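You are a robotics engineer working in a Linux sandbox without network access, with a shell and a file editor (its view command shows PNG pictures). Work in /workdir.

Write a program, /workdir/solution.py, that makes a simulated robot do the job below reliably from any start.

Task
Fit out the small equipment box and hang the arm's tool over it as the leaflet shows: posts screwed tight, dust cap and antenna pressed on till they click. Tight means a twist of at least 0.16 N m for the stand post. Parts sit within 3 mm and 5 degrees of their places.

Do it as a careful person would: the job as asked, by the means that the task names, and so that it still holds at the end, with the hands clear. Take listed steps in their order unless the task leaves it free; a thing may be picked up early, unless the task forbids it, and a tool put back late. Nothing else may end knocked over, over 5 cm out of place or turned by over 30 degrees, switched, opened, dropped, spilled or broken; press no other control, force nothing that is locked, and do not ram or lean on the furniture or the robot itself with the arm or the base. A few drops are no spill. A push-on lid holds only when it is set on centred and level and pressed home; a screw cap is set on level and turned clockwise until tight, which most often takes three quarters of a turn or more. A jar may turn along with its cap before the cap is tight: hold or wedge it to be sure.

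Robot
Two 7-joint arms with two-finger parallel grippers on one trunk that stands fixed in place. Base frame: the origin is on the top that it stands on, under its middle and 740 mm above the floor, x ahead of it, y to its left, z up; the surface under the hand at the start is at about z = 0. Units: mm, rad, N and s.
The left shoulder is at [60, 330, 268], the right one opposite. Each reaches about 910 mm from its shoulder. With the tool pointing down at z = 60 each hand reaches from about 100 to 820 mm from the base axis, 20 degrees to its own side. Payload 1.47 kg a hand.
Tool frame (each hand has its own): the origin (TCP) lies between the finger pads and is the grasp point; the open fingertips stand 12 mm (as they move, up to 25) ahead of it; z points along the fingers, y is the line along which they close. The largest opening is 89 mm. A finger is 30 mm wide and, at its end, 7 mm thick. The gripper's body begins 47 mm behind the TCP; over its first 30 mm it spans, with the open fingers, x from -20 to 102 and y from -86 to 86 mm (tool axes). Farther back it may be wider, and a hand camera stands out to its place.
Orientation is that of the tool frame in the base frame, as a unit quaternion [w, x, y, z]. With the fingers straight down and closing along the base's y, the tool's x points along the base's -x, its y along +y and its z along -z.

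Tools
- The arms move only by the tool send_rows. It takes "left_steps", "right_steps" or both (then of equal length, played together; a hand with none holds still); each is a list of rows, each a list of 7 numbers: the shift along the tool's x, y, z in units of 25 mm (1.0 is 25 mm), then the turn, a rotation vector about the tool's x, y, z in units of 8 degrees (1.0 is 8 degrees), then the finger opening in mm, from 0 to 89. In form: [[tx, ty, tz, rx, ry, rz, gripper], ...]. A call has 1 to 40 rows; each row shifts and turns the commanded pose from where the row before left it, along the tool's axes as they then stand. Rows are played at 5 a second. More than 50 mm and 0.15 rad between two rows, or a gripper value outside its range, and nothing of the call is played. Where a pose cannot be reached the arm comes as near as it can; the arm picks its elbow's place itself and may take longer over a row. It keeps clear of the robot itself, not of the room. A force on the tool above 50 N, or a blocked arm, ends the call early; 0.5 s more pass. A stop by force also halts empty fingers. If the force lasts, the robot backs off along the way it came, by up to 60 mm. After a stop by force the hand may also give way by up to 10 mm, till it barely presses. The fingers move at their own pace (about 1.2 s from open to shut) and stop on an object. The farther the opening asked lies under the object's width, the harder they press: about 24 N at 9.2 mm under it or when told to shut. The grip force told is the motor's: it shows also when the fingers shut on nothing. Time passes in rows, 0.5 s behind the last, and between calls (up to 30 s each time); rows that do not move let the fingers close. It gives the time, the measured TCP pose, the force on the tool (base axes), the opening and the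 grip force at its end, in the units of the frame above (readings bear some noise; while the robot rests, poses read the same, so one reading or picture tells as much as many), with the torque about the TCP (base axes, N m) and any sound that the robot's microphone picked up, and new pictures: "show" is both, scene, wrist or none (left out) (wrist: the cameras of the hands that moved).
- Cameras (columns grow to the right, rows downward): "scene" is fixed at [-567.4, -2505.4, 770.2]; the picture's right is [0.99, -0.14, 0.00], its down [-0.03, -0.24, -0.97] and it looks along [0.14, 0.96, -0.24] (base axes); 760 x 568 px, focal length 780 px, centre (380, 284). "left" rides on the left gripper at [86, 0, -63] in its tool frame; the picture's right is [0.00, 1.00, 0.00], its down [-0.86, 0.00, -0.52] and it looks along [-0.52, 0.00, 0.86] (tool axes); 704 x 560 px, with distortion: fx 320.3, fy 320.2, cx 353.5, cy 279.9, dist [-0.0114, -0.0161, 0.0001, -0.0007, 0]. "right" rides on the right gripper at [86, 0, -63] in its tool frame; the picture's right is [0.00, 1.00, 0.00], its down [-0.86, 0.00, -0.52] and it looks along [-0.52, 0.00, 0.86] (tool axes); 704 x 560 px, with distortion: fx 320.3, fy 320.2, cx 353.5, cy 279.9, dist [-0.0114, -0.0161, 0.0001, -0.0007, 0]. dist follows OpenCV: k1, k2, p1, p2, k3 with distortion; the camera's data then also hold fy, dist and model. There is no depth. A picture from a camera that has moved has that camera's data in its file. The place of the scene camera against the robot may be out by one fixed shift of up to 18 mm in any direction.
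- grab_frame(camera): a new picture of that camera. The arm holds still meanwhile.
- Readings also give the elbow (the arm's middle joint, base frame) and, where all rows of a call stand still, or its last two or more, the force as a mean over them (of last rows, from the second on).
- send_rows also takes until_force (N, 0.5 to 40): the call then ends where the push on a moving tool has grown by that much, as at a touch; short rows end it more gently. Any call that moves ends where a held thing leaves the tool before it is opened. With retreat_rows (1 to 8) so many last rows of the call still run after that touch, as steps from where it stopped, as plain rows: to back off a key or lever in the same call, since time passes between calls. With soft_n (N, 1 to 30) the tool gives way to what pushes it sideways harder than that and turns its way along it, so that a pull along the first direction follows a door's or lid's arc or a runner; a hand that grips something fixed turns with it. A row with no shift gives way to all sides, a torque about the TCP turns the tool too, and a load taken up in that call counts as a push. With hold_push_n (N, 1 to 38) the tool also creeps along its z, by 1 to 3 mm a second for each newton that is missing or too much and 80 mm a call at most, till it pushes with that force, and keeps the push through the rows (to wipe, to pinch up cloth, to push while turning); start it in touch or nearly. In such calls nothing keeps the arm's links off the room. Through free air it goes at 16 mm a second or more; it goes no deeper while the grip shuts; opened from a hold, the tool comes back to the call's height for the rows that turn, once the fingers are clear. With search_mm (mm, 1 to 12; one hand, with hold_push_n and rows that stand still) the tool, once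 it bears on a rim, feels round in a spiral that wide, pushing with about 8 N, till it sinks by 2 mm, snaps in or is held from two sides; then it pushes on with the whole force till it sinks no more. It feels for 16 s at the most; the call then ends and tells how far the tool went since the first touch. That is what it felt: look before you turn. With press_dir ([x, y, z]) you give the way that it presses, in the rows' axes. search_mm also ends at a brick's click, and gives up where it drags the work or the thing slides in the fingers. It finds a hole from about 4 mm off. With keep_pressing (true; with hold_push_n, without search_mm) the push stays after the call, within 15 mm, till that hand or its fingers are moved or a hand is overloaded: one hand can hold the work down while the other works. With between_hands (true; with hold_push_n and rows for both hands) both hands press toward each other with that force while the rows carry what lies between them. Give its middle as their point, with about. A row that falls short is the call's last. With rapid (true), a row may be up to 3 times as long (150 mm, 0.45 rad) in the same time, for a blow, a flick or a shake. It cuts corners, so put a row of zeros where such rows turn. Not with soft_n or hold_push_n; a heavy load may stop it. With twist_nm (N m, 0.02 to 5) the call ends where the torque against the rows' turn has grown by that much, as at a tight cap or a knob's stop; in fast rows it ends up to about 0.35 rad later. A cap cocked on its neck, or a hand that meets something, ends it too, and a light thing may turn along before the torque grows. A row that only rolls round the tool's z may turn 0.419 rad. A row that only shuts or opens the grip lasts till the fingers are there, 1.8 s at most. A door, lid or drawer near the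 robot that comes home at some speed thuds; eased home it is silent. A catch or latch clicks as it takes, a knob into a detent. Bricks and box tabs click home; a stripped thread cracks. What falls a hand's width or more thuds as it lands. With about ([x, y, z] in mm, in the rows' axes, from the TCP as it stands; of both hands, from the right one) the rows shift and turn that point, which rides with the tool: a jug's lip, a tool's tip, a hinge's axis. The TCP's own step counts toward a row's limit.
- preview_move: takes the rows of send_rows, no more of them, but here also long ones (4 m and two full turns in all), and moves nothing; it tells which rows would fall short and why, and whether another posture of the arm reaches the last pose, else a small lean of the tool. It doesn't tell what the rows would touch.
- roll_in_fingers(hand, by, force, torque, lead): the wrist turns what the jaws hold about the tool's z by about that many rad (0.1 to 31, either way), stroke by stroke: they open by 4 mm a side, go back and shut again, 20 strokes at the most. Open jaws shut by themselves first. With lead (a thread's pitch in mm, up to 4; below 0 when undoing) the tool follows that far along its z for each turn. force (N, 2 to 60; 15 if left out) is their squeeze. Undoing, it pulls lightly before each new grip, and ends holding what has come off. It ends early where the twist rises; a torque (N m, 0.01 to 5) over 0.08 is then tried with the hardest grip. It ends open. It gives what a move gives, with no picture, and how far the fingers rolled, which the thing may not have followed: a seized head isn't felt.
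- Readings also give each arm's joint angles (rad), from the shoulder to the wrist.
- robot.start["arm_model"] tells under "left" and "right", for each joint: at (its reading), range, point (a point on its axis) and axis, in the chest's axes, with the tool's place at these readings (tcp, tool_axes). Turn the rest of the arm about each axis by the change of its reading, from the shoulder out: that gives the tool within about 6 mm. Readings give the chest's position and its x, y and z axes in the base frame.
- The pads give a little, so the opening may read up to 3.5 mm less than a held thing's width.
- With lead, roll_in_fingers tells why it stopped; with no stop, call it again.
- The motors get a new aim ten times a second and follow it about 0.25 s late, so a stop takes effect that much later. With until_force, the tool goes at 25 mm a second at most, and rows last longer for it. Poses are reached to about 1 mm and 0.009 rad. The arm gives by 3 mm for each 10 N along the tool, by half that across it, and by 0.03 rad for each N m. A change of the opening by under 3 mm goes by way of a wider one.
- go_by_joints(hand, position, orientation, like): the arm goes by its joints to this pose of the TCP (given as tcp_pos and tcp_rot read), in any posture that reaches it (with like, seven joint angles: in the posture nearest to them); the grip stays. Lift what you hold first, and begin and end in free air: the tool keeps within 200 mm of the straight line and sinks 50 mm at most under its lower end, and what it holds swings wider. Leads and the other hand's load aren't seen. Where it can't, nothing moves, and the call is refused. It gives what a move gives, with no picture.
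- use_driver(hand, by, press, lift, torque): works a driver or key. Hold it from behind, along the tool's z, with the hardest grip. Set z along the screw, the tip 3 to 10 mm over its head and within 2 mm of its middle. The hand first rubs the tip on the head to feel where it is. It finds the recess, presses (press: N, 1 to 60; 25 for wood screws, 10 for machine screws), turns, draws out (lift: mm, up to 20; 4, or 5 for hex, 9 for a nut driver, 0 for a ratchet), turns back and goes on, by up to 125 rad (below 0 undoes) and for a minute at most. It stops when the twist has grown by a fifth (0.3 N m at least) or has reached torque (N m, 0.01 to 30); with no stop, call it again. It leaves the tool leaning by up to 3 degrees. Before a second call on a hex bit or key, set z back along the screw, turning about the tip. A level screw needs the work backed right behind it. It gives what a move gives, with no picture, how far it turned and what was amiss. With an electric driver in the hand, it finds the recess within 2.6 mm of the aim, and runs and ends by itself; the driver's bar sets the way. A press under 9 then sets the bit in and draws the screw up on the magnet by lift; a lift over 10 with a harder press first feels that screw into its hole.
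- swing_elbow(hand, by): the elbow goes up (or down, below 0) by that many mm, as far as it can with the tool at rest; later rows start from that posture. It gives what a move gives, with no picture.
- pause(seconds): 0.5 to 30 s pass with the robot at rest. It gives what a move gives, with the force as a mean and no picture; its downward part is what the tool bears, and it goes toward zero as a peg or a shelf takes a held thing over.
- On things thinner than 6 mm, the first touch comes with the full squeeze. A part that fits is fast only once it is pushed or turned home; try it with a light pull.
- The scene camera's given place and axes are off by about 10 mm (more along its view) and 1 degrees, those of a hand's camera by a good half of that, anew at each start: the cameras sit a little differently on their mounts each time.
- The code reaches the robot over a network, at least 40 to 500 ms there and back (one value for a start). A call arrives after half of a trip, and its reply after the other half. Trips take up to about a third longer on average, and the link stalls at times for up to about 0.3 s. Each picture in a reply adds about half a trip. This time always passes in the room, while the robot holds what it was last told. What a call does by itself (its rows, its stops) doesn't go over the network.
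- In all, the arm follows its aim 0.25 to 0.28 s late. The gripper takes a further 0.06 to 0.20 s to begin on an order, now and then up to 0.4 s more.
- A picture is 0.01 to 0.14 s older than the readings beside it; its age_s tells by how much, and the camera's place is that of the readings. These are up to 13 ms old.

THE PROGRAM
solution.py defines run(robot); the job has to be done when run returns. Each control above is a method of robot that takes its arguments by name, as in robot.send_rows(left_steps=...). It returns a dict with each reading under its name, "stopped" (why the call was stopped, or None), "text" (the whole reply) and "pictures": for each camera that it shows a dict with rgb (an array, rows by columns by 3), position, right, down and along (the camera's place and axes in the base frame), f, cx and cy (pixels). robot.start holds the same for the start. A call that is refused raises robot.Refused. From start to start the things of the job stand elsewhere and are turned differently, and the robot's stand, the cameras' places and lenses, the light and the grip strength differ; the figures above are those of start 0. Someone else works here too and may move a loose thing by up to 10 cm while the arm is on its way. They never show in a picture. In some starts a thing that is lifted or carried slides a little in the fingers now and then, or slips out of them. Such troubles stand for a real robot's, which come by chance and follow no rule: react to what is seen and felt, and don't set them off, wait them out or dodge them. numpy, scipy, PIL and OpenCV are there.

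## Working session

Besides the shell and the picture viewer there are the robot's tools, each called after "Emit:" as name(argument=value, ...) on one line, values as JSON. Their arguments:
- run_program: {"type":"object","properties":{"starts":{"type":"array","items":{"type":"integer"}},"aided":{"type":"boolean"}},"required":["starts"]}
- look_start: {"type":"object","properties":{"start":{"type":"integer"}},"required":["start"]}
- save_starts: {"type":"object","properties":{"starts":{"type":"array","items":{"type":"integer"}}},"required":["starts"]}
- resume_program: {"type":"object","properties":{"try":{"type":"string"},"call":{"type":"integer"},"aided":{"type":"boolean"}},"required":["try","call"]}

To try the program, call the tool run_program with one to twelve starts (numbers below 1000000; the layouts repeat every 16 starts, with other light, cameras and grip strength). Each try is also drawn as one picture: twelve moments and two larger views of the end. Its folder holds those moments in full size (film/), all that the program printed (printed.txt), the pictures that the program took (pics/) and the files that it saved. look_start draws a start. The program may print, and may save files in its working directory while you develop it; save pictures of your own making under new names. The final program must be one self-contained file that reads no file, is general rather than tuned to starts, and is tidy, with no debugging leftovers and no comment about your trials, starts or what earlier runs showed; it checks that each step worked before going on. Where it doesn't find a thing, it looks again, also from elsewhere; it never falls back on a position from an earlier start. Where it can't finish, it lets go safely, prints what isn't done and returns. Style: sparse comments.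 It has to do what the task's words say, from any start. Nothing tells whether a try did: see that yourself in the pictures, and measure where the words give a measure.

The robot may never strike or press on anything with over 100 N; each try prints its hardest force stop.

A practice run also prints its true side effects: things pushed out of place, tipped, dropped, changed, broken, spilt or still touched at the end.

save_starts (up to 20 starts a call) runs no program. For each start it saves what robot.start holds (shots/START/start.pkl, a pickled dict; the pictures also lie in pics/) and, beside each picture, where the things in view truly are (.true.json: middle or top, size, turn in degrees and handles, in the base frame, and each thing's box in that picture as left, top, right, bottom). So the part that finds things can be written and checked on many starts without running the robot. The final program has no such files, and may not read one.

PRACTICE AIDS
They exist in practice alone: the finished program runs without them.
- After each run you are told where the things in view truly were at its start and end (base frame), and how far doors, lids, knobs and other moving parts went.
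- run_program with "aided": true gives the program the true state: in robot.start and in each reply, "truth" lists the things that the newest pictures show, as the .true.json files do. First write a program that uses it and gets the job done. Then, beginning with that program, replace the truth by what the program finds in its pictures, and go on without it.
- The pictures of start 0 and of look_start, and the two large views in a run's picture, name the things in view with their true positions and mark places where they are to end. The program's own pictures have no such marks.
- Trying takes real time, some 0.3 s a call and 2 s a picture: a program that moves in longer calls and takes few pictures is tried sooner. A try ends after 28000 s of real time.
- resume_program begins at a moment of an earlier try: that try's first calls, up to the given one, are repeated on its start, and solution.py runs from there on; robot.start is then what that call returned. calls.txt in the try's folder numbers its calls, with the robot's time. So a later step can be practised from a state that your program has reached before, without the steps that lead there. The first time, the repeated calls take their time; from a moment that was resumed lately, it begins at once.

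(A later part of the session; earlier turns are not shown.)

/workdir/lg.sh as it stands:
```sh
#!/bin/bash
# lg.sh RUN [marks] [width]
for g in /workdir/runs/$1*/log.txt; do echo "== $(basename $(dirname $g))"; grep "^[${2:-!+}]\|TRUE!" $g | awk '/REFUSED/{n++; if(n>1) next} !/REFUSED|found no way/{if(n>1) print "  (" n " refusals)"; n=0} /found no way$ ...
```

```bash
cd /workdir; ./lg.sh 027 '!' 200 30; grep -h END runs/027*/log.txt
```

```text
== 027_start32
! 032l inhand 0.66 (was 0.26) (-0.2 0.1 1.6)/-2.7 true(-0.2 0.6 -0.1) y-90 tilt2
! 042l inhand 0.62 (was -0.00) (0.5 0.1 -2.8)/0.0 true(-0.1 0.3 0.5)
! 057r inhand 0.71 (was 0.44) (-1.4 0 1.3)/-1.6 true(-1.8 0.5 0.3)
! 062r inhand 0.68 (was 0.50) (-1.9 0 1.5)/-2.4 true(0.1 -2 1.3)
! 062r confirm box True by (-1.5 1.3 0) true(0.2 -0.4 0) y-90
== 027_start33
! #115 go_b r t377 (148.3 -172.4 211.9) F(-0.3 0.6 -0.2) w49.2  heard: thud
! #116 go_b r t378 (154.9 -166.1 214.5) F(0 0.3 -0.8) w0.0  stopped (right hand): the held thing left the tool; the commanded pose is now the measured one q (1 -0.8 0 2.7 0 1.5 0) (1 0 0 2.1 -0.2 1.2 
! TROUBLE Trouble the round nest slipped out of the fingers
! locate round nest [0.04, 0.6] (199 -199.1 25.4) y69 l90  true(-0.3 -0.4 -0.6) tilt90 2s
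! 033l inhand 0.73 (was 0.46) (-2.5 0.2 1)/0.0 true(0 0.2 -0.1)
! 058l inhand 0.44 (was 0.10) (-0.8 0.4 7.2)/0.0 TRUE!(-0.9 -2.4 1.3) y-94 tilt1
! #285 send l t693 (394.3 -88.8 228) F(0.2 0.7 -4.9) w44.1 {'hold_push_n': 10, 'search_mm': 4} the left tool went since the first touch: [-3.0, 1.4, -31.3] stopped in row 4 (left hand): it sank and be
! 063r confirm box True by (-0.2 1.6 0)/(0 0 -0.3) true(-0.4 -2 0) y-90
! 072r confirm box True by (1 -1.7 0) true(-1.5 -0.3 0) y-90
== 027_start38
! 020l refit post 0.34 by (-0.3 -0.2 0) true(0.3 0.2 0.5)
- 031l inhand 0.53 (was 0.52) (0 0 0)/0.0 TRUE!(-0.4 -2.4 0.3)
- 032l inhand 0.54 (was 0.53) (0 0 0)/-0.0 TRUE!(-0.1 -2.6 0.8)
! #154 send l t461 (208.7 101.1 104.3) F(-0.6 -1.4 6.2) w49.3 {'hold_push_n': 10, 'search_mm': 4} the left tool went since the first touch: [0.7, 0.5, 0.0]
! 034r refit oblong nest 0.73 by (43.2 -20.9 0) true(1.2 -1.1 0) y104
! TROUBLE Changed the oblong nest lies differently
! 035r refit oblong nest 0.73 by (14 -6.7 0)/(0 0 -0.3) true(0.2 -0.3 0) y104
! TROUBLE Changed the oblong nest lies differently
- 053l inhand 0.67 (was 0.64) (-0.1 0 -0.1)/0.0 TRUE!(0.7 -2.2 0.4)
! 062l inhand 0.64 (was 0.46) (-1.5 0 0.4)/-1.5 true(0.6 -1.3 0.7) y90 tilt1
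== 027_start39
! 016r refit post 0.37 by (-0.5 0 0) true(0.3 0.8 0.5)
! 042l inhand 0.70 (was 0.23) (0.7 0.5 -1.7)/-0.0 true(0.3 -2.1 -0.4)
! #234 send l t571 (396.1 9 196.1) F(-1.7 -1.7 4.4) w56.4 {'hold_push_n': 10, 'search_mm': 4} the left tool went since the first touch: [0.5, -0.9, -3.0]
! 057r inhand 0.61 (was 0.45) (0.1 0.7 0)/-1.6 true(-0.6 -0.9 -0.6)
== 027_start41
! 021r refit post 0.39 by (-0.7 0.3 0) true(0.8 -0.7 0.5)
! 022r inhand 0.64 (was 0.45) (-1.5 -0.2 2)/1.1 TRUE!(2.9 0.3 1.8)
- 023r inhand 0.60 (was 0.60) (0 0 0)/0.0 TRUE!(3.3 0.6 1.8) tilt1
! #124 send l t359 (310.3 -90.7 100) F(-8.7 -3.4 8.5) w49.5 {'hold_push_n': 10, 'search_mm': 4} the left tool went since the first touch: [0.9, 0.9, 0.0]
! 057r confirm box True by (1.2 -0.9 0) true(-0.1 0.8 0) y-90
! #296 go_b r t616 (144.6 188.8 686.6) F(0.2 0.8 0.5) w25.3  q (2.3 -0.5 -0.6 1.8 2.3 0.1 -0.9) (1 -0.4 0.2 2 2.2 0.6 -0.3)
! swing right False  (1.2 -0.4 0.1 1.1 1.4 1.9 0.8) -> (1 -0.4 0.2 2 2.2 0.6 -0.3) got (2.3 -0.5 -0.6 1.8 2.3 0.1 -0.9)
! swing right False  (1.2 -0.4 0.1 1.1 1.4 1.9 0.8) -> (0.9 -0.4 0.3 2.9 2.9 -0.7 -1.5) got (2.3 -0.5 -0.6 1.8 2.3 0.1 -0.9)
! 066r confirm box True by (-1.4 2.3 0) true(1.3 -1.6 0) y-90
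- 067r inhand 0.59 (was 0.59) (0 0 0)/-0.0 TRUE!(0.9 -2.2 0.4)
== 027_start44
! 015l refit post 0.39 by (0 -0.3 0) true(-0.5 0.1 0.5)
! 016l refit post 0.30 by (0 0 0) true(-0.5 0.2 0.5)
! 017l inhand 0.57 (was 0.34) (-1.7 0.2 0)/-0.0 true(0.3 -1 0.2)
! 022r inhand 0.44 (was 0.22) (0.9 0.8 -2.1)/-0.0 TRUE!(-1.6 0 -2.6) tilt1
! 027r inhand 0.46 (was 0.05) (0.5 0.1 3.5)/0.0 true(0.4 0.2 -0.4) tilt1
! #241 send r t550 (168.2 90.2 165.8) F(0.1 0.3 0.8) w0.0  stopped in row 4 (right hand): the held thing left the tool; the commanded pose is now the measured one
! TROUBLE Trouble the tool slipped out of the fingers
! locate tool [0.25, 0.72] (169.6 89.6 0) y77 l0  true(-0.6 0.4 -0.2) y-103 1s
! #266 go_b r t602 (230.2 84.6 322) F(-1 -0.2 0.2) w0.0  heard: thud stopped (right hand): the held thing left the tool; the commanded pose is now the measured one
! TROUBLE Trouble the tool slipped out of the fingers
! locate tool [0.22, 0.71] (214.8 90.4 0) y105 l0  true(-0.8 -0.4 -0.2) y-75 1s
! 064r inhand 0.58 (was 0.08) (-0.6 -0.3 8.1)/-0.0 true(0 0.5 0.3) y91 tilt1
! TROUBLE Changed the tool or its seat has shifted
! 076r refit pin 0.66 by (2.4 3.9 0)/(0 0 2.1) true(0.1 0.2 0) tilt90
! #381 send r t823 (395.7 -52.3 211.8) F(-0.4 2.1 8.8) w15.6 {'hold_push_n': 10, 'search_mm': 4} the right tool went since the first touch: [-1.2, 0.7, -1.1]
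! 082l confirm box True by (0.3 -1.5 0) true(-0.6 0.6 0) y-90
+ END sim 753s real 1016s cpu 108s calls 333 pics 68
+ END sim 870s real 1142s cpu 140s calls 381 pics 78
+ END sim 854s real 1214s cpu 137s calls 395 pics 82
+ END sim 717s real 986s cpu 73s calls 322 pics 68
+ END sim 709s real 1043s cpu 85s calls 363 pics 72
+ END sim 850s real 1214s cpu 116s calls 395 pics 85
```

View /workdir/runs/027_start44/film.png

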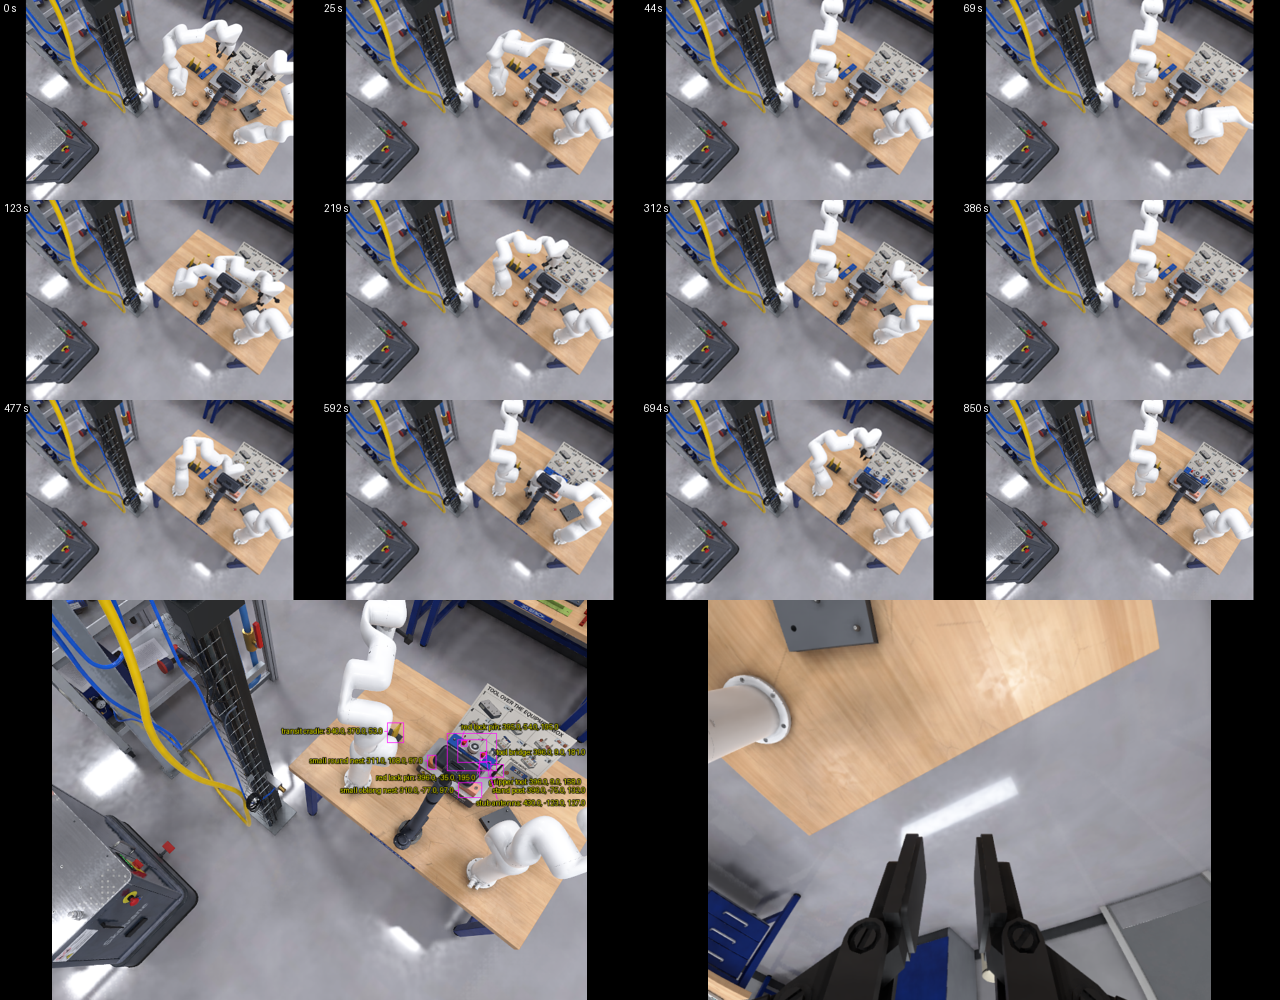

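```bash
cd /workdir; cat src/10_geom.py src/20_models.py src/30_robot.py
```

```text
"""Fits out the equipment box and hangs the gripper tool over it. Units: mm, N, degrees."""
import copy
import itertools
import math
import re
from collections import namedtuple
from functools import cached_property, lru_cache
from operator import itemgetter

import cv2
import numpy as np
from scipy.optimize import least_squares
from scipy.spatial.transform import Rotation

HANDS = ("left", "right")
X, Y, Z = np.eye(3)
first = itemgetter(0)


# ---------------------------------------------------------------- frames

def frame(position=(0, 0, 0), rotation=None):
    T = np.eye(4)
    T[:3, 3] = position
    if rotation is not None:
        T[:3, :3] = rotation
    return T


def shift(x=0.0, y=0.0, z=0.0):
    return frame((x, y, z))


def up(pose, height):
    return shift(z=height) @ pose


def turn(axis, degrees):
    return frame(rotation=Rotation.from_rotvec(np.multiply(axis, math.radians(degrees))).as_matrix())


def inverse(T):
    return frame(-T[:3, :3].T @ T[:3, 3], T[:3, :3].T)


def apply(T, points):
    """Points moved by a pose, or by each of several poses."""
    offset = T[:3, 3] if T.ndim == 2 else T[:, None, :3, 3]
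    return np.asarray(points, float) @ T[..., :3, :3].swapaxes(-1, -2) + offset


def unit(v):
    return v / np.maximum(np.linalg.norm(v, axis=-1, keepdims=True), 1e-9)


def rotvec(R):
    return Rotation.from_matrix(R).as_rotvec()


def heading(v):
    return math.degrees(math.atan2(v[1], v[0]))


def lean(T):
    return math.degrees(math.acos(np.clip(T[2, 2], -1, 1)))


def gap(A, B):
    """Distance and angle between two poses."""
    return (float(np.linalg.norm(A[:3, 3] - B[:3, 3])),
            math.degrees(np.linalg.norm(rotvec(A[:3, :3].T @ B[:3, :3]))))


def nudged(T, twist, pivot):
    """T shifted by twist[:3] and turned by twist[3:] (degrees) about a point."""
    R = Rotation.from_rotvec(np.radians(twist[3:])).as_matrix()
    return frame(pivot + twist[:3] + R @ (T[:3, 3] - pivot), R @ T[:3, :3])


# ---------------------------------------------------------------- shapes

def block(hx, hy, z0, z1, x=0.0, y=0.0, r=0.0, edges="tbs"):
    """An upright prism; edges names what a camera can trust of it: top rim, bottom rim, sides, a fine seam."""
    return (x, y, z0, z1, hx, hy, r), edges


def rod(r, z0, z1, x=0.0, y=0.0, edges="tbs"):
    return block(r, r, z0, z1, x, y, r, edges)


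def ring(r, z, x=0.0, y=0.0, edges="t"):
    return rod(r, z, z, x, y, edges)


def outline(row, step):
    """Points and tangents round a prism's cross-section."""
    x, y, _, _, hx, hy, r = row
    points, tangents = [], []
    for k, (sx, sy) in enumerate(((1, 1), (-1, 1), (-1, -1), (1, -1))):
        corner = np.array([x + sx * (hx - r), y + sy * (hy - r)])
        n = max(4, round(r * 1.57 / step)) if r else 0
        for a in (k + (np.arange(n) + 0.5) / max(n, 1)) * math.pi / 2:
            points.append(corner + r * np.array([math.cos(a), math.sin(a)]))
            tangents.append([-math.sin(a), math.cos(a)])
        out = np.array([-math.sin(k * math.pi / 2), math.cos(k * math.pi / 2)])
        along = np.array([-out[1], out[0]])
        length = 2 * ((hy if k % 2 else hx) - r)
        n = round(length / step)
        for s in (np.arange(n) + 0.5) / max(n, 1) * length:
            points.append(corner + r * out + s * along)
            tangents.append(along)
    return np.array(points), np.array(tangents)


class Shape:
    """A union of upright prisms, used both to match pictures and to keep clear of things."""

    def __init__(self, *solids, step=2.5):
        self.solids, self.step = solids, step
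        rows = np.array([row for row, _ in solids], float)
        self.rows = rows[rows[:, 3] > rows[:, 2]]
        x, y, z0, z1, hx, hy, _ = self.rows.T
        low = np.array([(x - hx).min(), (y - hy).min(), z0.min()])
        high = np.array([(x + hx).max(), (y + hy).max(), z1.max()])
        self.middle, self.half = (low + high) / 2, (high - low) / 2
        self.radius = np.linalg.norm(self.half)

    @lru_cache(None)
    def rims(self, near):
        """Points and tangents of the level edges; fine seams show only from near."""
        points, tangents = [np.zeros((0, 3))], [np.zeros((0, 3))]
        for row, edges in self.solids:
            for z, key in ((row[2], "b"), (row[3], "t"), (row[3], "f"))[:2 + near]:
                if key in edges:
                    p, t = outline(row, self.step)
                    points.append(np.c_[p, np.full(len(p), z)])
                    tangents.append(np.c_[t, np.zeros(len(t))])
        return np.vstack(points), np.vstack(tangents)

    def skin(self, step):
        """Points spread over the prisms' faces."""
        points = []
        for x, y, z0, z1, hx, hy, r in self.rows:
            half = np.array([hx, hy, (z1 - z0) / 2])
            axes = [np.linspace(-1, 1, 1 + math.ceil(2 * h / step)) for h in half]
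            grid = np.stack(np.meshgrid(*axes), -1).reshape(-1, 3)
            p = grid[np.abs(grid).max(1) == 1] * half
            core = np.clip(p[:, :2], r - half[:2], half[:2] - r)
            out = p[:, :2] - core
            p[:, :2] = core + unit(out) * np.minimum(r, np.linalg.norm(out, axis=1, keepdims=True))
            points.append(p + (x, y, (z0 + z1) / 2))
        return np.vstack(points)

    def distance(self, points):
        x, y, z0, z1, hx, hy, r = self.rows.T
        dx = np.abs(points[..., 0, None] - x) - hx + r
        dy = np.abs(points[..., 1, None] - y) - hy + r
        side = np.hypot(np.maximum(dx, 0), np.maximum(dy, 0)) + np.minimum(np.maximum(dx, dy), 0) - r
        dz = np.abs(points[..., 2, None] - (z0 + z1) / 2) - (z1 - z0) / 2
        outside = np.hypot(np.maximum(side, 0), np.maximum(dz, 0))
        return (outside + np.minimum(np.maximum(side, dz), 0)).min(-1)

    def hides(self, points, eye, grow):
        """Which points the shape, grown by so much, hides from the eye."""
        ray = eye - points
        ray = np.where(np.abs(ray) < 1e-6, 1e-6, ray)
        hidden = np.zeros(len(points), bool)
        for x, y, z0, z1, hx, hy, r in self.rows:
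            o = points - (x, y, (z0 + z1) / 2)
            trim = 0 if r == hx else 0.3 * r
            half = np.maximum(np.array([hx - trim, hy - trim, (z1 - z0) / 2]) + grow, 0)
            a, b = (-half - o) / ray, (half - o) / ray
            enter, leave = np.minimum(a, b).max(1), np.maximum(a, b).min(1)
            if r == hx:
                aa = (ray[:, :2] ** 2).sum(1)
                mid = -(o[:, :2] * ray[:, :2]).sum(1) / aa
                span = mid ** 2 - ((o[:, :2] ** 2).sum(1) - (r + grow) ** 2) / aa
                span = np.where(span > 0, np.sqrt(np.abs(span)), -1)
                enter, leave = np.maximum(enter, mid - span), np.minimum(leave, mid + span)
            hidden |= np.maximum(enter, 0) < np.minimum(leave, 1)
        return hidden

    def edges(self, eye):
        """Edge points seen from the eye, with their tangents."""
        points, tangents = ([part] for part in self.rims(bool(np.linalg.norm(eye - self.middle) < 220)))
        for (x, y, z0, z1, hx, hy, r), edges in self.solids:
            if "s" not in edges:
                continue
            n = max(1, round((z1 - z0) / self.step))
            zs = z0 + (np.arange(n) + 0.5) / n * (z1 - z0)
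            for sx, sy in itertools.product((1, -1), repeat=2):
                corner = np.array([x + sx * (hx - r), y + sy * (hy - r)])
                to_eye = eye[:2] - corner
                spread = math.acos(min(1.0, r / max(np.linalg.norm(to_eye), 1e-6)))
                angles = math.atan2(to_eye[1], to_eye[0]) + np.array([spread, -spread] if r else [0])
                for out in np.c_[np.cos(angles), np.sin(angles)]:
                    if not r or (spread and out[0] * sx >= 0 and out[1] * sy >= 0):
                        points.append(np.c_[np.tile(corner + r * out, (n, 1)), zs])
                        tangents.append(np.tile(Z, (n, 1)))
        points, tangents = np.vstack(points), np.vstack(tangents)
        seen = ~self.hides(points, eye, -0.25)
        return points[seen], tangents[seen]


def clearance(points, solids, most):
    """Each point's distance from the nearest of the placed shapes, up to most."""
    flat = points.reshape(-1, 3)
    room, low, high = np.full(len(flat), float(most)), flat.min(0), flat.max(0)
    for shape, T in solids:
        middle = apply(T, shape.middle)
        if np.linalg.norm(middle - np.clip(middle, low, high)) < shape.radius + most:
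            local = apply(inverse(T), flat)
            near = (np.abs(local - shape.middle) < shape.half + most).all(1)
            room[near] = np.minimum(room[near], shape.distance(local[near]))
    return room.reshape(points.shape[:-1])


# ---------------------------------------------------------------- the things

LID = 70.0
POST_STUDS = ((-85, 36), (85, 36))
NEST_STUDS = ((-98, -50), (66, -50), (110, -50))
CONNECTOR, JACK = (-8, -58), (133, 70)
PEGS = ((-40, 50), (40, 50), (0, 0))

BOX = Shape(block(151, 91, 0, LID, r=15, edges="t"),
            *(rod(5, LID, 82.5, *p) for p in POST_STUDS),
            *(rod(5, LID, 80, *p) for p in NEST_STUDS),
            rod(14, LID, 76, *CONNECTOR, edges=""), rod(12.1, 76, 87.5, *CONNECTOR, edges="t"),
            rod(8.3, 87.5, 91, *CONNECTOR, edges=""), rod(3.8, 91, 100, *CONNECTOR, edges="t"),
            rod(9, LID, 76, *JACK, edges="t"), rod(4, 76, 86, *JACK, edges="s"), step=3)
PEG_BLOCK = Shape(block(60, 70, 0, 26), ring(4, 26, -30, -50), ring(4, 26, 30, -50),
                  *(rod(4, 26, 37, *p, edges="") for p in PEGS), step=4)
CRADLE = Shape(block(64.6, 40.2, 0, 2.5, edges="t"),
               *(block(3.8, 28, 2.5, 100, x, edges="ts") for x in (-35, 35)),
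               *(block(3.8, 2.5, 100, 106, x, y, edges="") for x in (-35, 35) for y in (-25.5, 25.5)), step=5)
LEAFLET = Shape(block(210, 1, 0, 304, y=1), block(207, 70, 3, 130, y=72, edges=""), step=10)
POST = Shape(rod(13, 0, 75.6, edges="bs"), rod(13.5, 75.6, 105.6, edges="ts"),
             rod(5.4, 105.6, 119, edges="s"), rod(4, 119, 123, edges=""), ring(2.7, 123, edges="f"))
ROUND_NEST = Shape(rod(25, 0, 34.4), ring(25, 15.2, edges="f"),
                   rod(6.9, 34.4, 41.8, edges="ts"), rod(4, 41.8, 54, edges="s"))
OBLONG_NEST = Shape(block(38.3, 22.3, 0, 35.7), block(38.3, 22.3, 14.4, 14.4, edges="f"),
                    *(rod(6.9, 35.7, 41.8, x, edges="ts") for x in (-22, 22)),
                    *(rod(4, 41.8, 54, x, edges="s") for x in (-22, 22)))
ANTENNA = Shape(rod(7.7, 0, 38, edges="bs"), rod(4.5, 38, 99, edges="s"), rod(3.3, 99, 101.5, edges="t"))
CAP = Shape(rod(12.4, 0, 18.5, edges="bs"), rod(11.1, 18.5, 20, edges="t"), ring(12.4, 12.7, edges="f"), step=2)
BRIDGE = Shape(*(block(37, 28, 0, 12, x, edges="") for x in (-66, 66)),
               *(block(32, 4.5, 0, 12, y=y, edges="") for y in (-23.5, 23.5)),
               block(103, 28, 0, 0, edges="t"), block(103, 28, 12, 12, edges="t"), block(29, 19, 12, 12, edges="t"),
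               *(ring(5.7, 12, x) for x in (-85, 85)), *(ring(4, 12, x) for x in (-45, 45)), step=3)
TOOL = Shape(block(20, 8, 0, 46, edges=""), block(24, 16.8, 46, 60, edges=""),
             block(27.7, 16.8, 60, 94.4, edges="s"),
             block(56.1, 22, 94.4, 102), rod(21.6, 102, 128, edges="s"), rod(20.4, 128, 130.4, edges="t"),
             ring(15.8, 130.4), ring(7.1, 130.4), *(ring(3.6, 102, x) for x in (-45, 45)))
PIN = Shape(rod(7.8, 0, 18.7, edges="bs"), rod(6.6, 18.7, 20, edges="t"),
            rod(2.8, -19, 0, edges="s"), rod(2, -21, -19, edges=""), step=1.5)

UNSEEN, WOOD, LIGHT, GREY, DARK, RED, ORANGE, SALMON, YELLOW, BLUE = range(10)


def lying(height, tilt=90, axis=X):
    return shift(z=height) @ turn(axis, tilt)


class Kind:
    """A sort of thing. It looks the same every so many degrees (0: round), and lies in other ways after a fall."""

    def __init__(self, name, shape, paints, symmetry, rest=np.eye(4), falls=()):
        self.name, self.shape, self.paints, self.symmetry = name, shape, paints, symmetry
        self.rest, self.falls = rest, falls


METAL = (LIGHT, GREY, DARK)
KINDS = {kind.name: kind for kind in (
    Kind("box", BOX, METAL, 360),
    Kind("leaflet", LEAFLET, (LIGHT, GREY), 360, turn(X, -29)),
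    Kind("peg block", PEG_BLOCK, (GREY, DARK), 360),
    Kind("cradle", CRADLE, (YELLOW,), 180),
    Kind("post", POST, (LIGHT, GREY), 0, falls=[lying(13.2)]),
    Kind("antenna", ANTENNA, (DARK,), 0, falls=[lying(8.3, 92)]),
    Kind("bridge", BRIDGE, (BLUE,), 180),
    Kind("tool", TOOL, METAL, 180, falls=[lying(13, 66, Y), lying(14, 85)]),
    Kind("round nest", ROUND_NEST, (ORANGE,), 0, falls=[lying(25), lying(42.7, 138)]),
    Kind("oblong nest", OBLONG_NEST, (SALMON,), 180, falls=[lying(22.3), lying(38.3, 90, Y), lying(41, 134)]),
    Kind("cap", CAP, (YELLOW,), 0, falls=[lying(12.4)]),
    Kind("pin", PIN, (RED,), 0, lying(8)))}


class Seat:
    """A thing's place: its kind, what it goes on, its pose there, and how far above that it first meets it."""

    def __init__(self, name, base, pose, entry):
        self.name, self.base, self.pose, self.entry, self.rise = name, base, pose, entry, entry + 45


SEATS = [*(Seat("post", "box", shift(*stud, LID), 13) for stud in POST_STUDS),
         Seat("round nest", "box", shift(-98, -50, LID), 10),
         Seat("oblong nest", "box", shift(88, -50, LID), 10),
         Seat("antenna", "box", shift(*JACK, 76), 10),
         Seat("cap", "box", shift(*CONNECTOR, 88), 12),
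         Seat("bridge", "box", shift(0, 36, 175.8), 18),
         Seat("tool", "bridge", shift(z=12 - 94.3), 95),
         *(Seat("pin", "tool", shift(x, 0, 101.8), 21) for x in (-45, 45))]
PITCH, THREAD, TIGHT = 1.5, 5, 0.23


# ---------------------------------------------------------------- the robot's build

DOWN = turn(Y, 180)
MOUNT = frame((86.15, 0.1, -63.65), turn(Y, -31.16)[:3, :3] @ turn(Z, 90)[:3, :3])
# what stands out from a gripper: the camera, its bracket, a housing opposite, and a plug
FITTINGS = Shape(block(20, 22, -100, -52, x=92), block(32, 14, -150, -85, x=62),
                 block(12, 17, -119, -81, x=-44), block(12, 13, -175, -150, y=50))
POLE = [(Shape(rod(48, 0, 75), block(82, 27, 60, 92, x=-10)), np.eye(4)),
        (Shape(rod(20, 0, 900)), shift(z=90) @ turn(Y, -16))]


def fingertip(opening):
    """How far the fingertips stand ahead of the TCP; they swing on 55 mm links."""
    return math.sqrt(55 ** 2 - (opening / 2 - 9) ** 2) - 30


@lru_cache(None)
def gripper(opening):
    tip, inner = fingertip(opening), opening / 2
    solids = [block(25, 52, -80, -47, x=5, r=12), block(38, 52, -150, -80, r=25)]
    for half, y0, y1, z0, z1 in ((15, inner, inner + 7, tip - 10, tip),
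                                 (15, inner, inner + 13, tip - 42, tip - 10),
                                 (15, inner + 2, inner + 25, tip - 55, tip - 38),
                                 (13, 20, 52 + 0.76 * inner, -95, tip - 52)):
        solids += [block(half, (y1 - y0) / 2, z0, z1, y=side * (y0 + y1) / 2) for side in (1, -1)]
    return Shape(*solids)


@lru_cache(None)
def hand_skin(opening, step):
    """Points on a hand: this far apart at the fingers, wider on its body."""
    shape = gripper(opening)
    fingers, body = shape.skin(step), shape.skin(2.5 * step)
    return np.vstack([fingers[fingers[:, 2] > -20], body[body[:, 2] <= -20], FITTINGS.skin(2.5 * step)])


class Arm:
    """One arm's joints, worked on many postures at once."""

    GIRTHS = np.array([52] * 5 + [52] * 2 + [46] * 5 + [44] * 4)
    UPPER = 5
    # third, fifth and sixth joint of the postures from which a pose is sought
    SEEDS = np.array([(0, 0, 1.4), (0, 1.6, 1.4), (0, -1.6, 1.4), (0, 0, -0.8),
                      (0.6, -0.6, 1.4), (-0.6, 0.6, 1.4), (0.3, 2.7, -1.2), (-0.3, -2.7, -1.2)])

    def __init__(self, start, name):
        model = start["arm_model"][name]
        chest = frame(start["chest position"], np.transpose(start["chest axes"]))
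        self.name, self.at = name, np.array(model["at"])
        self.low, self.high = np.transpose(model["range"])
        self.points, self.axes = apply(chest, model["point"]), unit(model["axis"] @ chest[:3, :3].T)
        self.tcp = chest @ frame(model["tcp"], np.transpose(model["tool_axes"]))
        self.foot = Shape(rod(63, 0, 12), rod(48, 0, 300)), shift(*self.points[0, :2])

    def forward(self, q):
        """The TCP's poses, and each joint's point and axis."""
        turns = Rotation.from_rotvec(((q - self.at)[..., None] * self.axes).reshape(-1, 3))
        turns = turns.as_matrix().reshape(-1, 7, 3, 3)
        moved, points, axes = np.tile(np.eye(4), (len(q), 1, 1)), [], []
        for i in range(7):
            points.append(moved[:, :3, :3] @ self.points[i] + moved[:, :3, 3])
            axes.append(moved[:, :3, :3] @ self.axes[i])
            moved[:, :3, :3] = moved[:, :3, :3] @ turns[:, i]
            moved[:, :3, 3] = points[i] - moved[:, :3, :3] @ self.points[i]
        return moved @ self.tcp, np.stack(points, 1), np.stack(axes, 1)

    def solve(self, targets, q):
        """Postures near q that reach the targets with the third joint held, and their strain."""
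        q = np.array(np.broadcast_to(q, (len(targets), 7)), float)
        misses = np.ones(len(q))
        for _ in range(25):
            busy = misses > 1e-4
            if not busy.any():
                break
            poses, points, axes = self.forward(q[busy])
            twist = targets[busy, :3, :3] @ poses[:, :3, :3].swapaxes(1, 2)
            sine = (twist - twist.swapaxes(1, 2))[:, (2, 0, 1), (1, 2, 0)] / 2
            angle = np.arctan2(np.linalg.norm(sine, axis=1), (np.trace(twist, axis1=1, axis2=2) - 1) / 2)
            error = np.c_[(targets[busy, :3, 3] - poses[:, :3, 3]) / 300, unit(sine) * angle[:, None]]
            misses[busy] = np.abs(error).max(1)
            slopes = np.concatenate([np.cross(axes, poses[:, None, :3, 3] - points) / 300, axes], 2)
            slopes[:, 2] = 0
            step = slopes @ np.linalg.solve(slopes.swapaxes(1, 2) @ slopes + 1e-3 * np.eye(6), error[..., None])
            q[busy] += step[..., 0] / np.maximum(1, np.abs(step).max(1) / 0.5)
        q[:, ::2] = (q[:, ::2] + math.pi) % (2 * math.pi) - math.pi
        slack = np.minimum(q - self.low, self.high - q)
        strain = (0.3 * np.abs(q[:, 4]) + 0.1 * np.abs(q[:, 6]) + np.abs(q[:, 2]) + (q[:, 3] - 2.1) ** 2
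                  + 5 * np.maximum(0.5 - slack, 0).sum(1) + 5 * np.maximum(0.4 - np.abs(q[:, 5]), 0)
                  + 3 * (q[:, 5] < 0))
        reached = (misses < 2e-3) & (slack.min(1) > 0.1) & (q[:, 3] > 0.6)
        return q, np.where(reached, strain, np.inf)

    def postures(self, targets):
        """Several postures for each target, with their strain."""
        targets = np.repeat(targets, len(self.SEEDS), 0)
        wrist = targets[:, :3, 3] - 247 * targets[:, :3, 2] - self.points[0]
        q = np.tile([0, 0.2, 0, 2, 0, 0, 0], (len(targets), 1))
        q[:, [2, 4, 5]] = np.resize(self.SEEDS, (len(q), 3))
        q[:, 0] = np.arctan2(wrist[:, 1], wrist[:, 0]) * self.axes[0, 2] - q[:, 2]
        poses, _, axes = self.forward(q)
        x, wanted = poses[:, :3, 0], targets[:, :3, 0]
        q[:, 6] = np.arctan2((np.cross(x, wanted) * axes[:, 6]).sum(1), (x * wanted).sum(1))
        q, strain = self.solve(targets, q)
        return q.reshape(-1, len(self.SEEDS), 7), strain.reshape(-1, len(self.SEEDS))

    def balls(self, q):
        """Middles of the balls that make up the links, from the shoulder out."""
        _, points, axes = self.forward(q)
        shoulder, top, elbow, wrist, flange = (points[:, i] for i in (1, 2, 3, 4, 6))
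        crook = wrist - axes[:, 4] * ((wrist - elbow) * axes[:, 4]).sum(1, keepdims=True)
        knuckle = flange - axes[:, 6] * ((flange - wrist) * axes[:, 6]).sum(1, keepdims=True)
        return np.stack([*(shoulder + s * axes[:, 1] for s in (-50, 50)),
                         *(shoulder + s * (top - shoulder) for s in (0.3, 0.55, 0.8)),
                         *(elbow + s * axes[:, 3] for s in (-40, 40)),
                         *(crook + s * (wrist - crook) for s in (0.1, 0.28, 0.46, 0.64, 0.82)),
                         *(wrist + s * axes[:, 5] for s in (-35, 35)), knuckle, (knuckle + flange) / 2], 1)

    @lru_cache(8)
    def body(self, joints):
        """The arm and its open hand as placed shapes."""
        q = np.array([joints])
        balls, pose = self.balls(q)[0], self.forward(q)[0][0]
        links = Shape(*(rod(r, z - 0.8 * r, z + 0.8 * r, x, y, "") for (x, y, z), r in zip(balls, self.GIRTHS)))
        return [self.foot, (links, np.eye(4)), (gripper(89), pose), (FITTINGS, pose)]
```

```bash
cd /workdir; cat src/40_vision.py src/45_find.py
```

```text
# ---------------------------------------------------------------- pictures

def sample(image, uv):
    """The image at these points, given in rows."""
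    return cv2.remap(image, uv.astype(np.float32), None, cv2.INTER_LINEAR)


class Camera:
    """A hand's camera: how its place differs from the one told, and how the table looks to it."""

    def __init__(self):
        self.fix, self.wood = np.eye(4), np.zeros(3, np.float32)


class View:
    """A picture, with the robot's own parts that stood in its way."""

    def __init__(self, picture, camera, robot_parts):
        self.camera, self.robot_parts = camera, robot_parts
        axes = np.column_stack([picture[k] for k in ("right", "down", "along")])
        self.told = frame(picture["position"], Rotation.from_matrix(axes).as_matrix())
        self.focal = np.array([picture["f"], picture.get("fy", picture["f"])])
        self.centre = np.array([picture["cx"], picture["cy"]]) - 0.5
        self.dist = np.array(picture.get("dist", np.zeros(5)), float)
        self.rgb = np.ascontiguousarray(picture["rgb"], np.uint8)
        self.size = np.array(self.rgb.shape[1::-1])

    @property
    def pose(self):
        return self.told @ self.camera.fix

    @property
    def hand_pose(self):
        return self.told @ inverse(MOUNT)

    @property
    def eye(self):
        return self.pose[:3, 3]

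    def project(self, points):
        """Pixels of base-frame points, and which of them are in the picture."""
        pose = self.pose
        c = (points - pose[:3, 3]) @ pose[:3, :3]
        depth = np.maximum(c[..., 2], 1e-3)
        x, y = c[..., 0] / depth, c[..., 1] / depth
        r = np.minimum(x * x + y * y, 3.0)
        k1, k2, p1, p2, k3 = self.dist
        scale = 1 + r * (k1 + r * (k2 + r * k3))
        uv = np.stack([x * scale + 2 * p1 * x * y + p2 * (r + 2 * x * x),
                       y * scale + 2 * p2 * x * y + p1 * (r + 2 * y * y)], -1) * self.focal + self.centre
        return uv, (r < 3) & (depth > 45) & (uv > 3).all(-1) & (uv < self.size - 4).all(-1)

    def rays(self, uv):
        """Unit rays through pixels, in the camera's own axes."""
        flat = cv2.undistortPoints(((uv - self.centre) / self.focal)[:, None], np.eye(3), self.dist)
        return unit(np.c_[flat[:, 0], np.ones(len(uv))])

    @cached_property
    def lab(self):
        lab = cv2.cvtColor(self.rgb.astype(np.float32) / 255, cv2.COLOR_RGB2LAB)
        return cv2.GaussianBlur(lab * np.float32([2.55, 2.5, 2.5]), (0, 0), 0.7)

    @cached_property
    def grain(self):
        """Edge direction as a doubled angle, scaled from 0 (no edge) to 1; sharp and blurred."""
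        gx, gy = (cv2.Sobel(self.lab, -1, i, 1 - i, scale=1 / 8) for i in (1, 0))
        doubled = np.dstack([(gx * gx - gy * gy).sum(2), 2 * (gx * gy).sum(2)])
        strength = (gx * gx + gy * gy).sum(2)
        sharp = doubled / (strength + cv2.dilate(strength, np.ones((3, 3))) + 40)[..., None] * 2
        return sharp, cv2.GaussianBlur(sharp, (0, 0), 2)

    def tints(self):
        """Red and blue against green, and brightness, as logarithms."""
        r, g, b = np.log(cv2.GaussianBlur(self.rgb, (0, 0), 0.8).astype(np.float32) + 8).transpose(2, 0, 1)
        return np.dstack([r - g, b - g, g])

    @cached_property
    def paints(self):
        """Each pixel's paint; UNSEEN where the robot itself is in the way."""
        red, blue, light = (self.tints() - self.camera.wood).transpose(2, 0, 1)
        paints = np.select(
            [red < -0.5, red > 0.5, (blue < -0.5) & (red < 0.2), (red > 0.08) & (red + blue > 0.21),
             red > 0.14, light < -1.05, light < -0.3, blue < 0.1],
            [BLUE, RED, YELLOW, SALMON, ORANGE, DARK, GREY, WOOD], LIGHT).astype(np.uint8)
        w, h = self.size // 8
        uv = np.stack(np.meshgrid(np.arange(w), np.arange(h)), -1).reshape(-1, 2) * 8 + 3.5
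        own = hidden(apply(self.pose, self.rays(uv) * 250), self.eye, self.robot_parts, 3)
        own = cv2.resize(own.reshape(h, w).astype(np.uint8), paints.shape[::-1], interpolation=cv2.INTER_NEAREST)
        paints[own > 0] = UNSEEN
        return paints


def hidden(points, eye, blockers, grow):
    """Which points lie behind one of the placed shapes."""
    out = np.zeros(len(points), bool)
    if not len(points):
        return out
    rays = points - eye
    for shape, T in blockers:
        middle = apply(T, shape.middle) - eye
        along = np.clip(rays @ middle / (rays * rays).sum(1), 0, 1)
        near = np.linalg.norm(middle - rays * along[:, None], axis=1) < shape.radius + grow
        if near.any():
            back = inverse(T)
            out[near] |= shape.hides(apply(back, points[near]), apply(back, eye), grow)
    return out


def screened(points, eye, blockers):
    """Which points lie behind or at the very edge of placed shapes, not counting those that they rest on."""
    return hidden(points + 4 * unit(eye - points), eye, blockers, 1.0)


class Group:
    """Placed shapes that are matched to pictures as one."""

    def __init__(self, parts):
        self.parts, self.middle = parts, parts[0][0].middle

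    def edges(self, eye):
        found = []
        for i, (shape, T) in enumerate(self.parts):
            points, tangents = shape.edges(apply(inverse(T), eye))
            points = apply(T, points)
            seen = ~screened(points, eye, self.parts[:i] + self.parts[i + 1:])
            found.append(np.c_[points, tangents @ T[:3, :3].T][seen])
        return np.hsplit(np.vstack(found), 2)


def balance(camera, views):
    """Learns the table's colour as this camera shows it."""
    table = np.mgrid[0:600:15, -500:500:15, 0:1].reshape(3, -1).T.astype(float)
    tints = []
    for view in views:
        uv, shown = view.project(table)
        tints.append(sample(view.tints(), uv[shown][None])[0])
    tints = np.vstack(tints)
    warmth = tints[:, 0] - tints[:, 1]
    camera.wood = np.median(tints[warmth > np.percentile(warmth, 80) - 0.15], 0)


def calibrate(views):
    """Finds how each camera really sits, from features that the pictures share."""
    cameras = list({id(v.camera): v.camera for v in views}.values())
    sift, matcher = cv2.SIFT_create(2500, contrastThreshold=0.008), cv2.BFMatcher()
    features = []
    for view in views:
        keys, notes = sift.detectAndCompute(cv2.cvtColor(view.rgb, cv2.COLOR_RGB2GRAY), None)
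        rays = view.rays(np.array([k.pt for k in keys]) - 0.25)
        free = ~hidden(apply(view.told, rays * 300), view.eye, view.robot_parts, 14)
        notes = np.sqrt(notes / notes.sum(1, keepdims=True))
        features.append((rays[free], notes[free]))
    pairs, rays = [], []
    for i, j in itertools.combinations(range(len(views)), 2):
        if np.linalg.norm(views[i].eye - views[j].eye) < 450:
            for best, second in matcher.knnMatch(features[i][1], features[j][1], k=2):
                if best.distance < 0.8 * second.distance:
                    pairs.append((i, j))
                    rays.append((features[i][0][best.queryIdx], features[j][0][best.trainIdx]))
    pairs, rays = np.array(pairs), np.array(rays)
    told = np.array([v.told for v in views])
    owner = [cameras.index(v.camera) for v in views]

    def fixes(x):
        return np.array([nudged(np.eye(4), twist, np.zeros(3)) for twist in x.reshape(-1, 6)])

    def meet(x, use):
        poses = (told @ fixes(x)[owner])[pairs[use]]
        a, b = np.einsum("nkij,nkj->kni", poses[..., :3, :3], rays[use])
        between, normal = poses[:, 1, :3, 3] - poses[:, 0, :3, 3], np.cross(a, b)
        sine = np.maximum(np.linalg.norm(normal, axis=1), 1e-6)
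        s, t = ((np.cross(between, d) * normal).sum(1) / sine ** 2 for d in (b, a))
        pixel = np.hypot(s, t) / views[0].focal[0] + 1e-6
        height = (poses[:, 0, 2, 3] + a[:, 2] * s + poses[:, 1, 2, 3] + b[:, 2] * t) / 2
        sane = (np.minimum(s, t) > 100) & (np.maximum(s, t) < 800) & (sine > 0.12)
        return (between * normal).sum(1) / sine / pixel, height * sine / pixel, sane

    def residuals(x, use, table):
        miss, height, _ = meet(x, use)
        return np.r_[miss, height[table[use]], x / np.tile([60, 60, 60, 6, 6, 6], len(cameras))]

    x = np.zeros(6 * len(cameras))
    for limit in (16, 6, 2.5, 1.2, 1.0):
        miss, height, sane = meet(x, slice(None))
        use, table = sane & (np.abs(miss) < limit), np.abs(height) < (limit if limit < 3 else 0)
        x = least_squares(residuals, x, args=(use, table), loss="cauchy", f_scale=limit / 4).x
    for camera, fix in zip(cameras, fixes(x)):
        camera.fix = fix


class Sight:
    """The edge points of a placed shape that one view shows, and how a small move shifts them."""

    def __init__(self, shape, T, view, blockers, moves, most):
        eye = view.eye
        points, tangents = shape.edges(apply(inverse(T), eye))
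        points, tangents = apply(T, points), tangents @ T[:3, :3].T
        uv, shown = view.project(points)
        shown[shown] = ~(hidden(points[shown], eye, view.robot_parts, 2.5) | screened(points[shown], eye, blockers))
        lengths = np.linalg.norm(np.cross(tangents, unit(points - eye)), axis=1)
        total = lengths @ shown
        keep = np.searchsorted(np.cumsum(lengths * shown), np.linspace(0.4, total - 0.4, min(most, int(total))))
        self.view, self.share = view, total / max(lengths.sum(), 1)
        points, self.uv = points[keep], uv[keep]
        along = unit(view.project(points + 0.1 * tangents[keep])[0] - self.uv)
        self.normal = along[:, ::-1] * (1, -1)
        arms = points - apply(T, shape.middle)
        flow = moves[:, None, :3] + np.cross(np.radians(moves[:, None, 3:]), arms)
        self.flow = (view.project(points + 0.01 * flow)[0] - self.uv) / 0.01

    def support(self, steps, blurred):
        """Summed edge support after each of these steps along the moves."""
        nx, ny = self.normal.T
        grain = sample(self.view.grain[blurred], self.uv + np.tensordot(steps, self.flow, 1))
        return grain[..., 0] @ (nx * nx - ny * ny) + grain[..., 1] @ (2 * nx * ny)

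    def offsets(self, reach):
        """For each point the distance to the likeliest edge across it, in pixels, and its weight."""
        s = np.arange(-reach - 0.5, reach + 0.6, 0.25)
        uv = (self.uv[:, None] + self.normal[:, None] * s[:, None]).astype(np.float32)
        profile = cv2.remap(self.view.lab, uv, None, cv2.INTER_CUBIC)
        slope, s = np.linalg.norm(profile[:, 4:] - profile[:, :-4], axis=2), s[2:-2]
        before, here, after = slope[:, :-2], slope[:, 1:-1], slope[:, 2:]
        peaks = here * ((here >= before) & (here > after))
        i, j = np.arange(len(uv)), (peaks * np.exp(-(s[1:-1] / reach) ** 2)).argmax(1)
        bend = np.minimum(before - 2 * here + after, -1e-6)[i, j]
        offset = s[1:-1][j] + np.clip(0.125 * (before - after)[i, j] / bend, -0.25, 0.25)
        return offset, peaks[i, j] ** 2 / (peaks[i, j] ** 2 + 80)


def sights(shape, T, views, blockers, moves, most):
    found = (Sight(shape, T, view, blockers, moves, most) for view in views)
    return [s for s in found if len(s.uv) >= 6]


def match(shape, T, views, blockers):
    """How well the pictures bear a pose out (0 to 1), and how many whole views' worth they show."""
    seen = sights(shape, T, views, blockers, np.eye(6)[:1], 400)
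    shown = sum(s.share for s in seen)
    total = sum(s.support(np.zeros((1, 1)), False)[0] / len(s.uv) * s.share for s in seen)
    return total / max(shown, 1e-6), shown


def seek(shape, T, views, blockers, moves, rounds=(1, 0.4)):
    """The best pose within about one of each of the moves (rows of shifts and turns)."""
    random = np.random.default_rng(0)
    for scale in rounds:
        seen = sights(shape, T, views, blockers, moves, 90)
        if not seen:
            break
        best = np.zeros(len(moves))
        for spread, blurred in ((scale, True), (scale / 3, True), (scale / 6, False)):
            steps = best + spread * random.uniform(-1, 1, (50 * len(moves), len(moves)))
            steps[0] = best
            best = steps[sum(s.support(steps, blurred) * s.share / len(s.uv) for s in seen).argmax()]
        T = nudged(T, best @ moves, apply(T, shape.middle))
    return T


def polish(shape, T, views, blockers, moves, reaches=(3, 2, 1.5)):
    """The pose fitted to the edges, with the moves' sizes as a weak prior."""
    moved = np.zeros(len(moves))
    for reach in reaches:
        seen = sights(shape, T, views, blockers, moves, 400)
        if not seen:
            break
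        slopes = np.vstack([(s.flow * s.normal).sum(2).T for s in seen])
        offset, trust = np.hstack([s.offsets(reach) for s in seen])
        step = np.zeros(len(moves))
        for width in np.geomspace(reach, reach / 4, 4):
            w = trust / (1 + ((offset - slopes @ step) / width) ** 2) ** 2 / 4
            step = np.linalg.solve(slopes.T @ (slopes * w[:, None]) + np.eye(len(moves)),
                                   slopes.T @ (w * offset) - moved)
        T, moved = nudged(T, step @ moves, apply(T, shape.middle)), moved + step
    return T


# ---------------------------------------------------------------- finding things

BENCH = ((-120, -720), (780, 720))
CELL = 4


class Votes:
    """What paints a set of views shows at each spot over a patch of the bench, level by level."""

    def __init__(self, views, patch=BENCH):
        self.views, self.counts = views, {}
        self.spots = np.stack(np.meshgrid(*(np.arange(a, b, CELL, dtype=float) for a, b in zip(*patch)),
                                          indexing="ij"), -1)

    def level(self, z):
        return np.dstack([self.spots, np.full(self.spots.shape[:2], z)])

    def likeness(self, paints, z, taken):
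        """From below -1 where the table is seen through a spot, to 1 where it has these paints."""
        points = self.level(z)
        if z not in self.counts:
            counts = np.zeros((BLUE + 1, *points.shape[:2]), np.uint8)
            for view in self.views:
                uv, shown = view.project(points)
                u, v = np.rint(uv[shown]).astype(int).T
                counts[(view.paints[v, u], *np.nonzero(shown))] += 1
            self.counts[z] = counts
        counts = self.counts[z].astype(np.float32)
        like, wood = counts[list(paints)].sum(0), counts[WOOD]
        other = counts[WOOD + 1:].sum(0) - like
        likeness = (like - 1.5 * wood) / (like + wood + 0.5 * other + 0.3)
        for shape, T in taken:
            near = np.linalg.norm(points - apply(T, shape.middle), axis=2) < shape.radius
            near[near] = shape.distance(apply(inverse(T), points[near])) < 2
            likeness[near] = np.minimum(likeness[near], 0)
        return likeness

    def table(self):
        """The space over the table top, as a placed shape."""
        wood = cv2.morphologyEx(np.uint8(self.likeness((), 0, []) < -1), cv2.MORPH_OPEN, np.ones((9, 9)))
        (x, y), (length, width), yaw = cv2.minAreaRect(np.float32(self.spots[wood > 0]))
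        return Shape(block(length / 2, width / 2, -900, 900, edges="")), shift(x, y) @ turn(Z, yaw)

    def guesses(self, kind, rest, taken, most):
        """Poses at which the thing, resting so, would explain the paints best."""
        shape, middle = kind.shape, apply(rest, kind.shape.middle)
        rest = shift(-middle[0], -middle[1]) @ rest
        cloud = shape.middle + np.random.default_rng(0).uniform(-1, 1, (20000, 3)) * shape.radius
        heights = apply(rest, cloud[shape.distance(cloud) < 0])[:, 2]
        levels = sorted({4 + 8 * int(z // 8) for z in np.percentile(heights, (45, 70, 88))})
        stride = 2 if shape.radius > 150 else 1
        maps = [self.likeness(kind.paints, z, taken)[::stride, ::stride] for z in levels]
        n = math.ceil((shape.radius + 16) / CELL / stride)
        around = np.mgrid[-n:n + 1, -n:n + 1, 0:1][..., 0].transpose(1, 2, 0) * CELL * stride
        span = 360 if lean(rest) > 1 else kind.symmetry
        yaws = np.linspace(0, span, round(span * max(shape.radius, 28) / 800) or 1, endpoint=False)
        scores = np.zeros((len(yaws), *maps[0].shape), np.float32)
        for score, yaw in zip(scores, yaws):
            for z, likeness in zip(levels, maps):
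                d = shape.distance(apply(inverse(turn(Z, yaw) @ rest), around + Z * z))
                inside, outside = np.clip(0.5 - d / CELL, 0, 1), (d > 4) & (d < 16)
                kernel = inside / max(inside.sum(), 1) - 0.4 * outside / outside.sum()
                score += cv2.filter2D(likeness, -1, kernel.astype(np.float32)) / len(levels)
        spots, found, best = self.spots[::stride, ::stride], [], scores.max()
        while len(found) < most and scores.max() > max(0.2, 0.6 * best):
            k, i, j = np.unravel_index(scores.argmax(), scores.shape)
            found.append((float(scores[k, i, j]), shift(*spots[i, j]) @ turn(Z, yaws[k]) @ rest))
            alike = np.abs((yaws - yaws[k] + span / 2) % max(span, 1) - span / 2) < 25
            near = np.linalg.norm(spots - spots[i, j], axis=2) < 8 + 0.25 * shape.radius
            scores[alike[:, None, None] & near] = -1
        return found


def freedom(kind, T, size, tilting=False):
    """The moves a thing has where it rests, each shifting it by about so many mm."""
    angle = math.degrees(size / kind.shape.radius)
    moves = [np.r_[size * X, 0, 0, 0], np.r_[size * Y, 0, 0, 0]]
    if kind.symmetry or lean(T) > 20:
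        moves.append(np.r_[0, 0, 0, angle * Z])
    if tilting:
        across = [axis for axis in T[:3, :3].T[:3 if kind.symmetry else 2]]
        moves = moves[:2] + [np.r_[size * Z, 0, 0, 0]] + [np.r_[0, 0, 0, angle * axis] for axis in across]
    return np.array(moves)


def nearest(views, point, count):
    """The views that show a point best."""
    shown = [v for v in views if v.project(point)[1] and not hidden(point[None], v.eye, v.robot_parts, 0)[0]]
    return sorted(shown or views, key=lambda v: np.linalg.norm(v.eye - point))[:count]


def settle(kind, T, views, others, size, tilting=False):
    """The best supported pose within about so many mm of this one, with its score."""
    views = nearest(views, apply(T, kind.shape.middle), 10)
    T = seek(kind.shape, T, views, others, freedom(kind, T, size, tilting))
    T = polish(kind.shape, T, views, others, freedom(kind, T, min(size, 4), tilting))
    score, shown = match(kind.shape, T, views, others)
    return score * shown / (shown + 0.1), T


def find(kind, rest, votes, others, tilting=False):
    """The best supported pose of a thing that rests so among the others, with its score."""
    tried = []
    for vote, T in votes.guesses(kind, rest, others, 10):
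        views = nearest(votes.views, apply(T, kind.shape.middle), 7)
        T = seek(kind.shape, T, views, others, freedom(kind, T, 6 + kind.shape.radius / 15, tilting), (1,))
        score, shown = match(kind.shape, T, views, others)
        tried.append((score * shown / (shown + 0.3) * vote ** 0.5, T))
    tried.sort(key=first, reverse=True)
    return max((settle(kind, T, votes.views, others, 8 if tilting else 4, tilting) for _, T in tried[:3]),
               key=first, default=(0.0, None))
```

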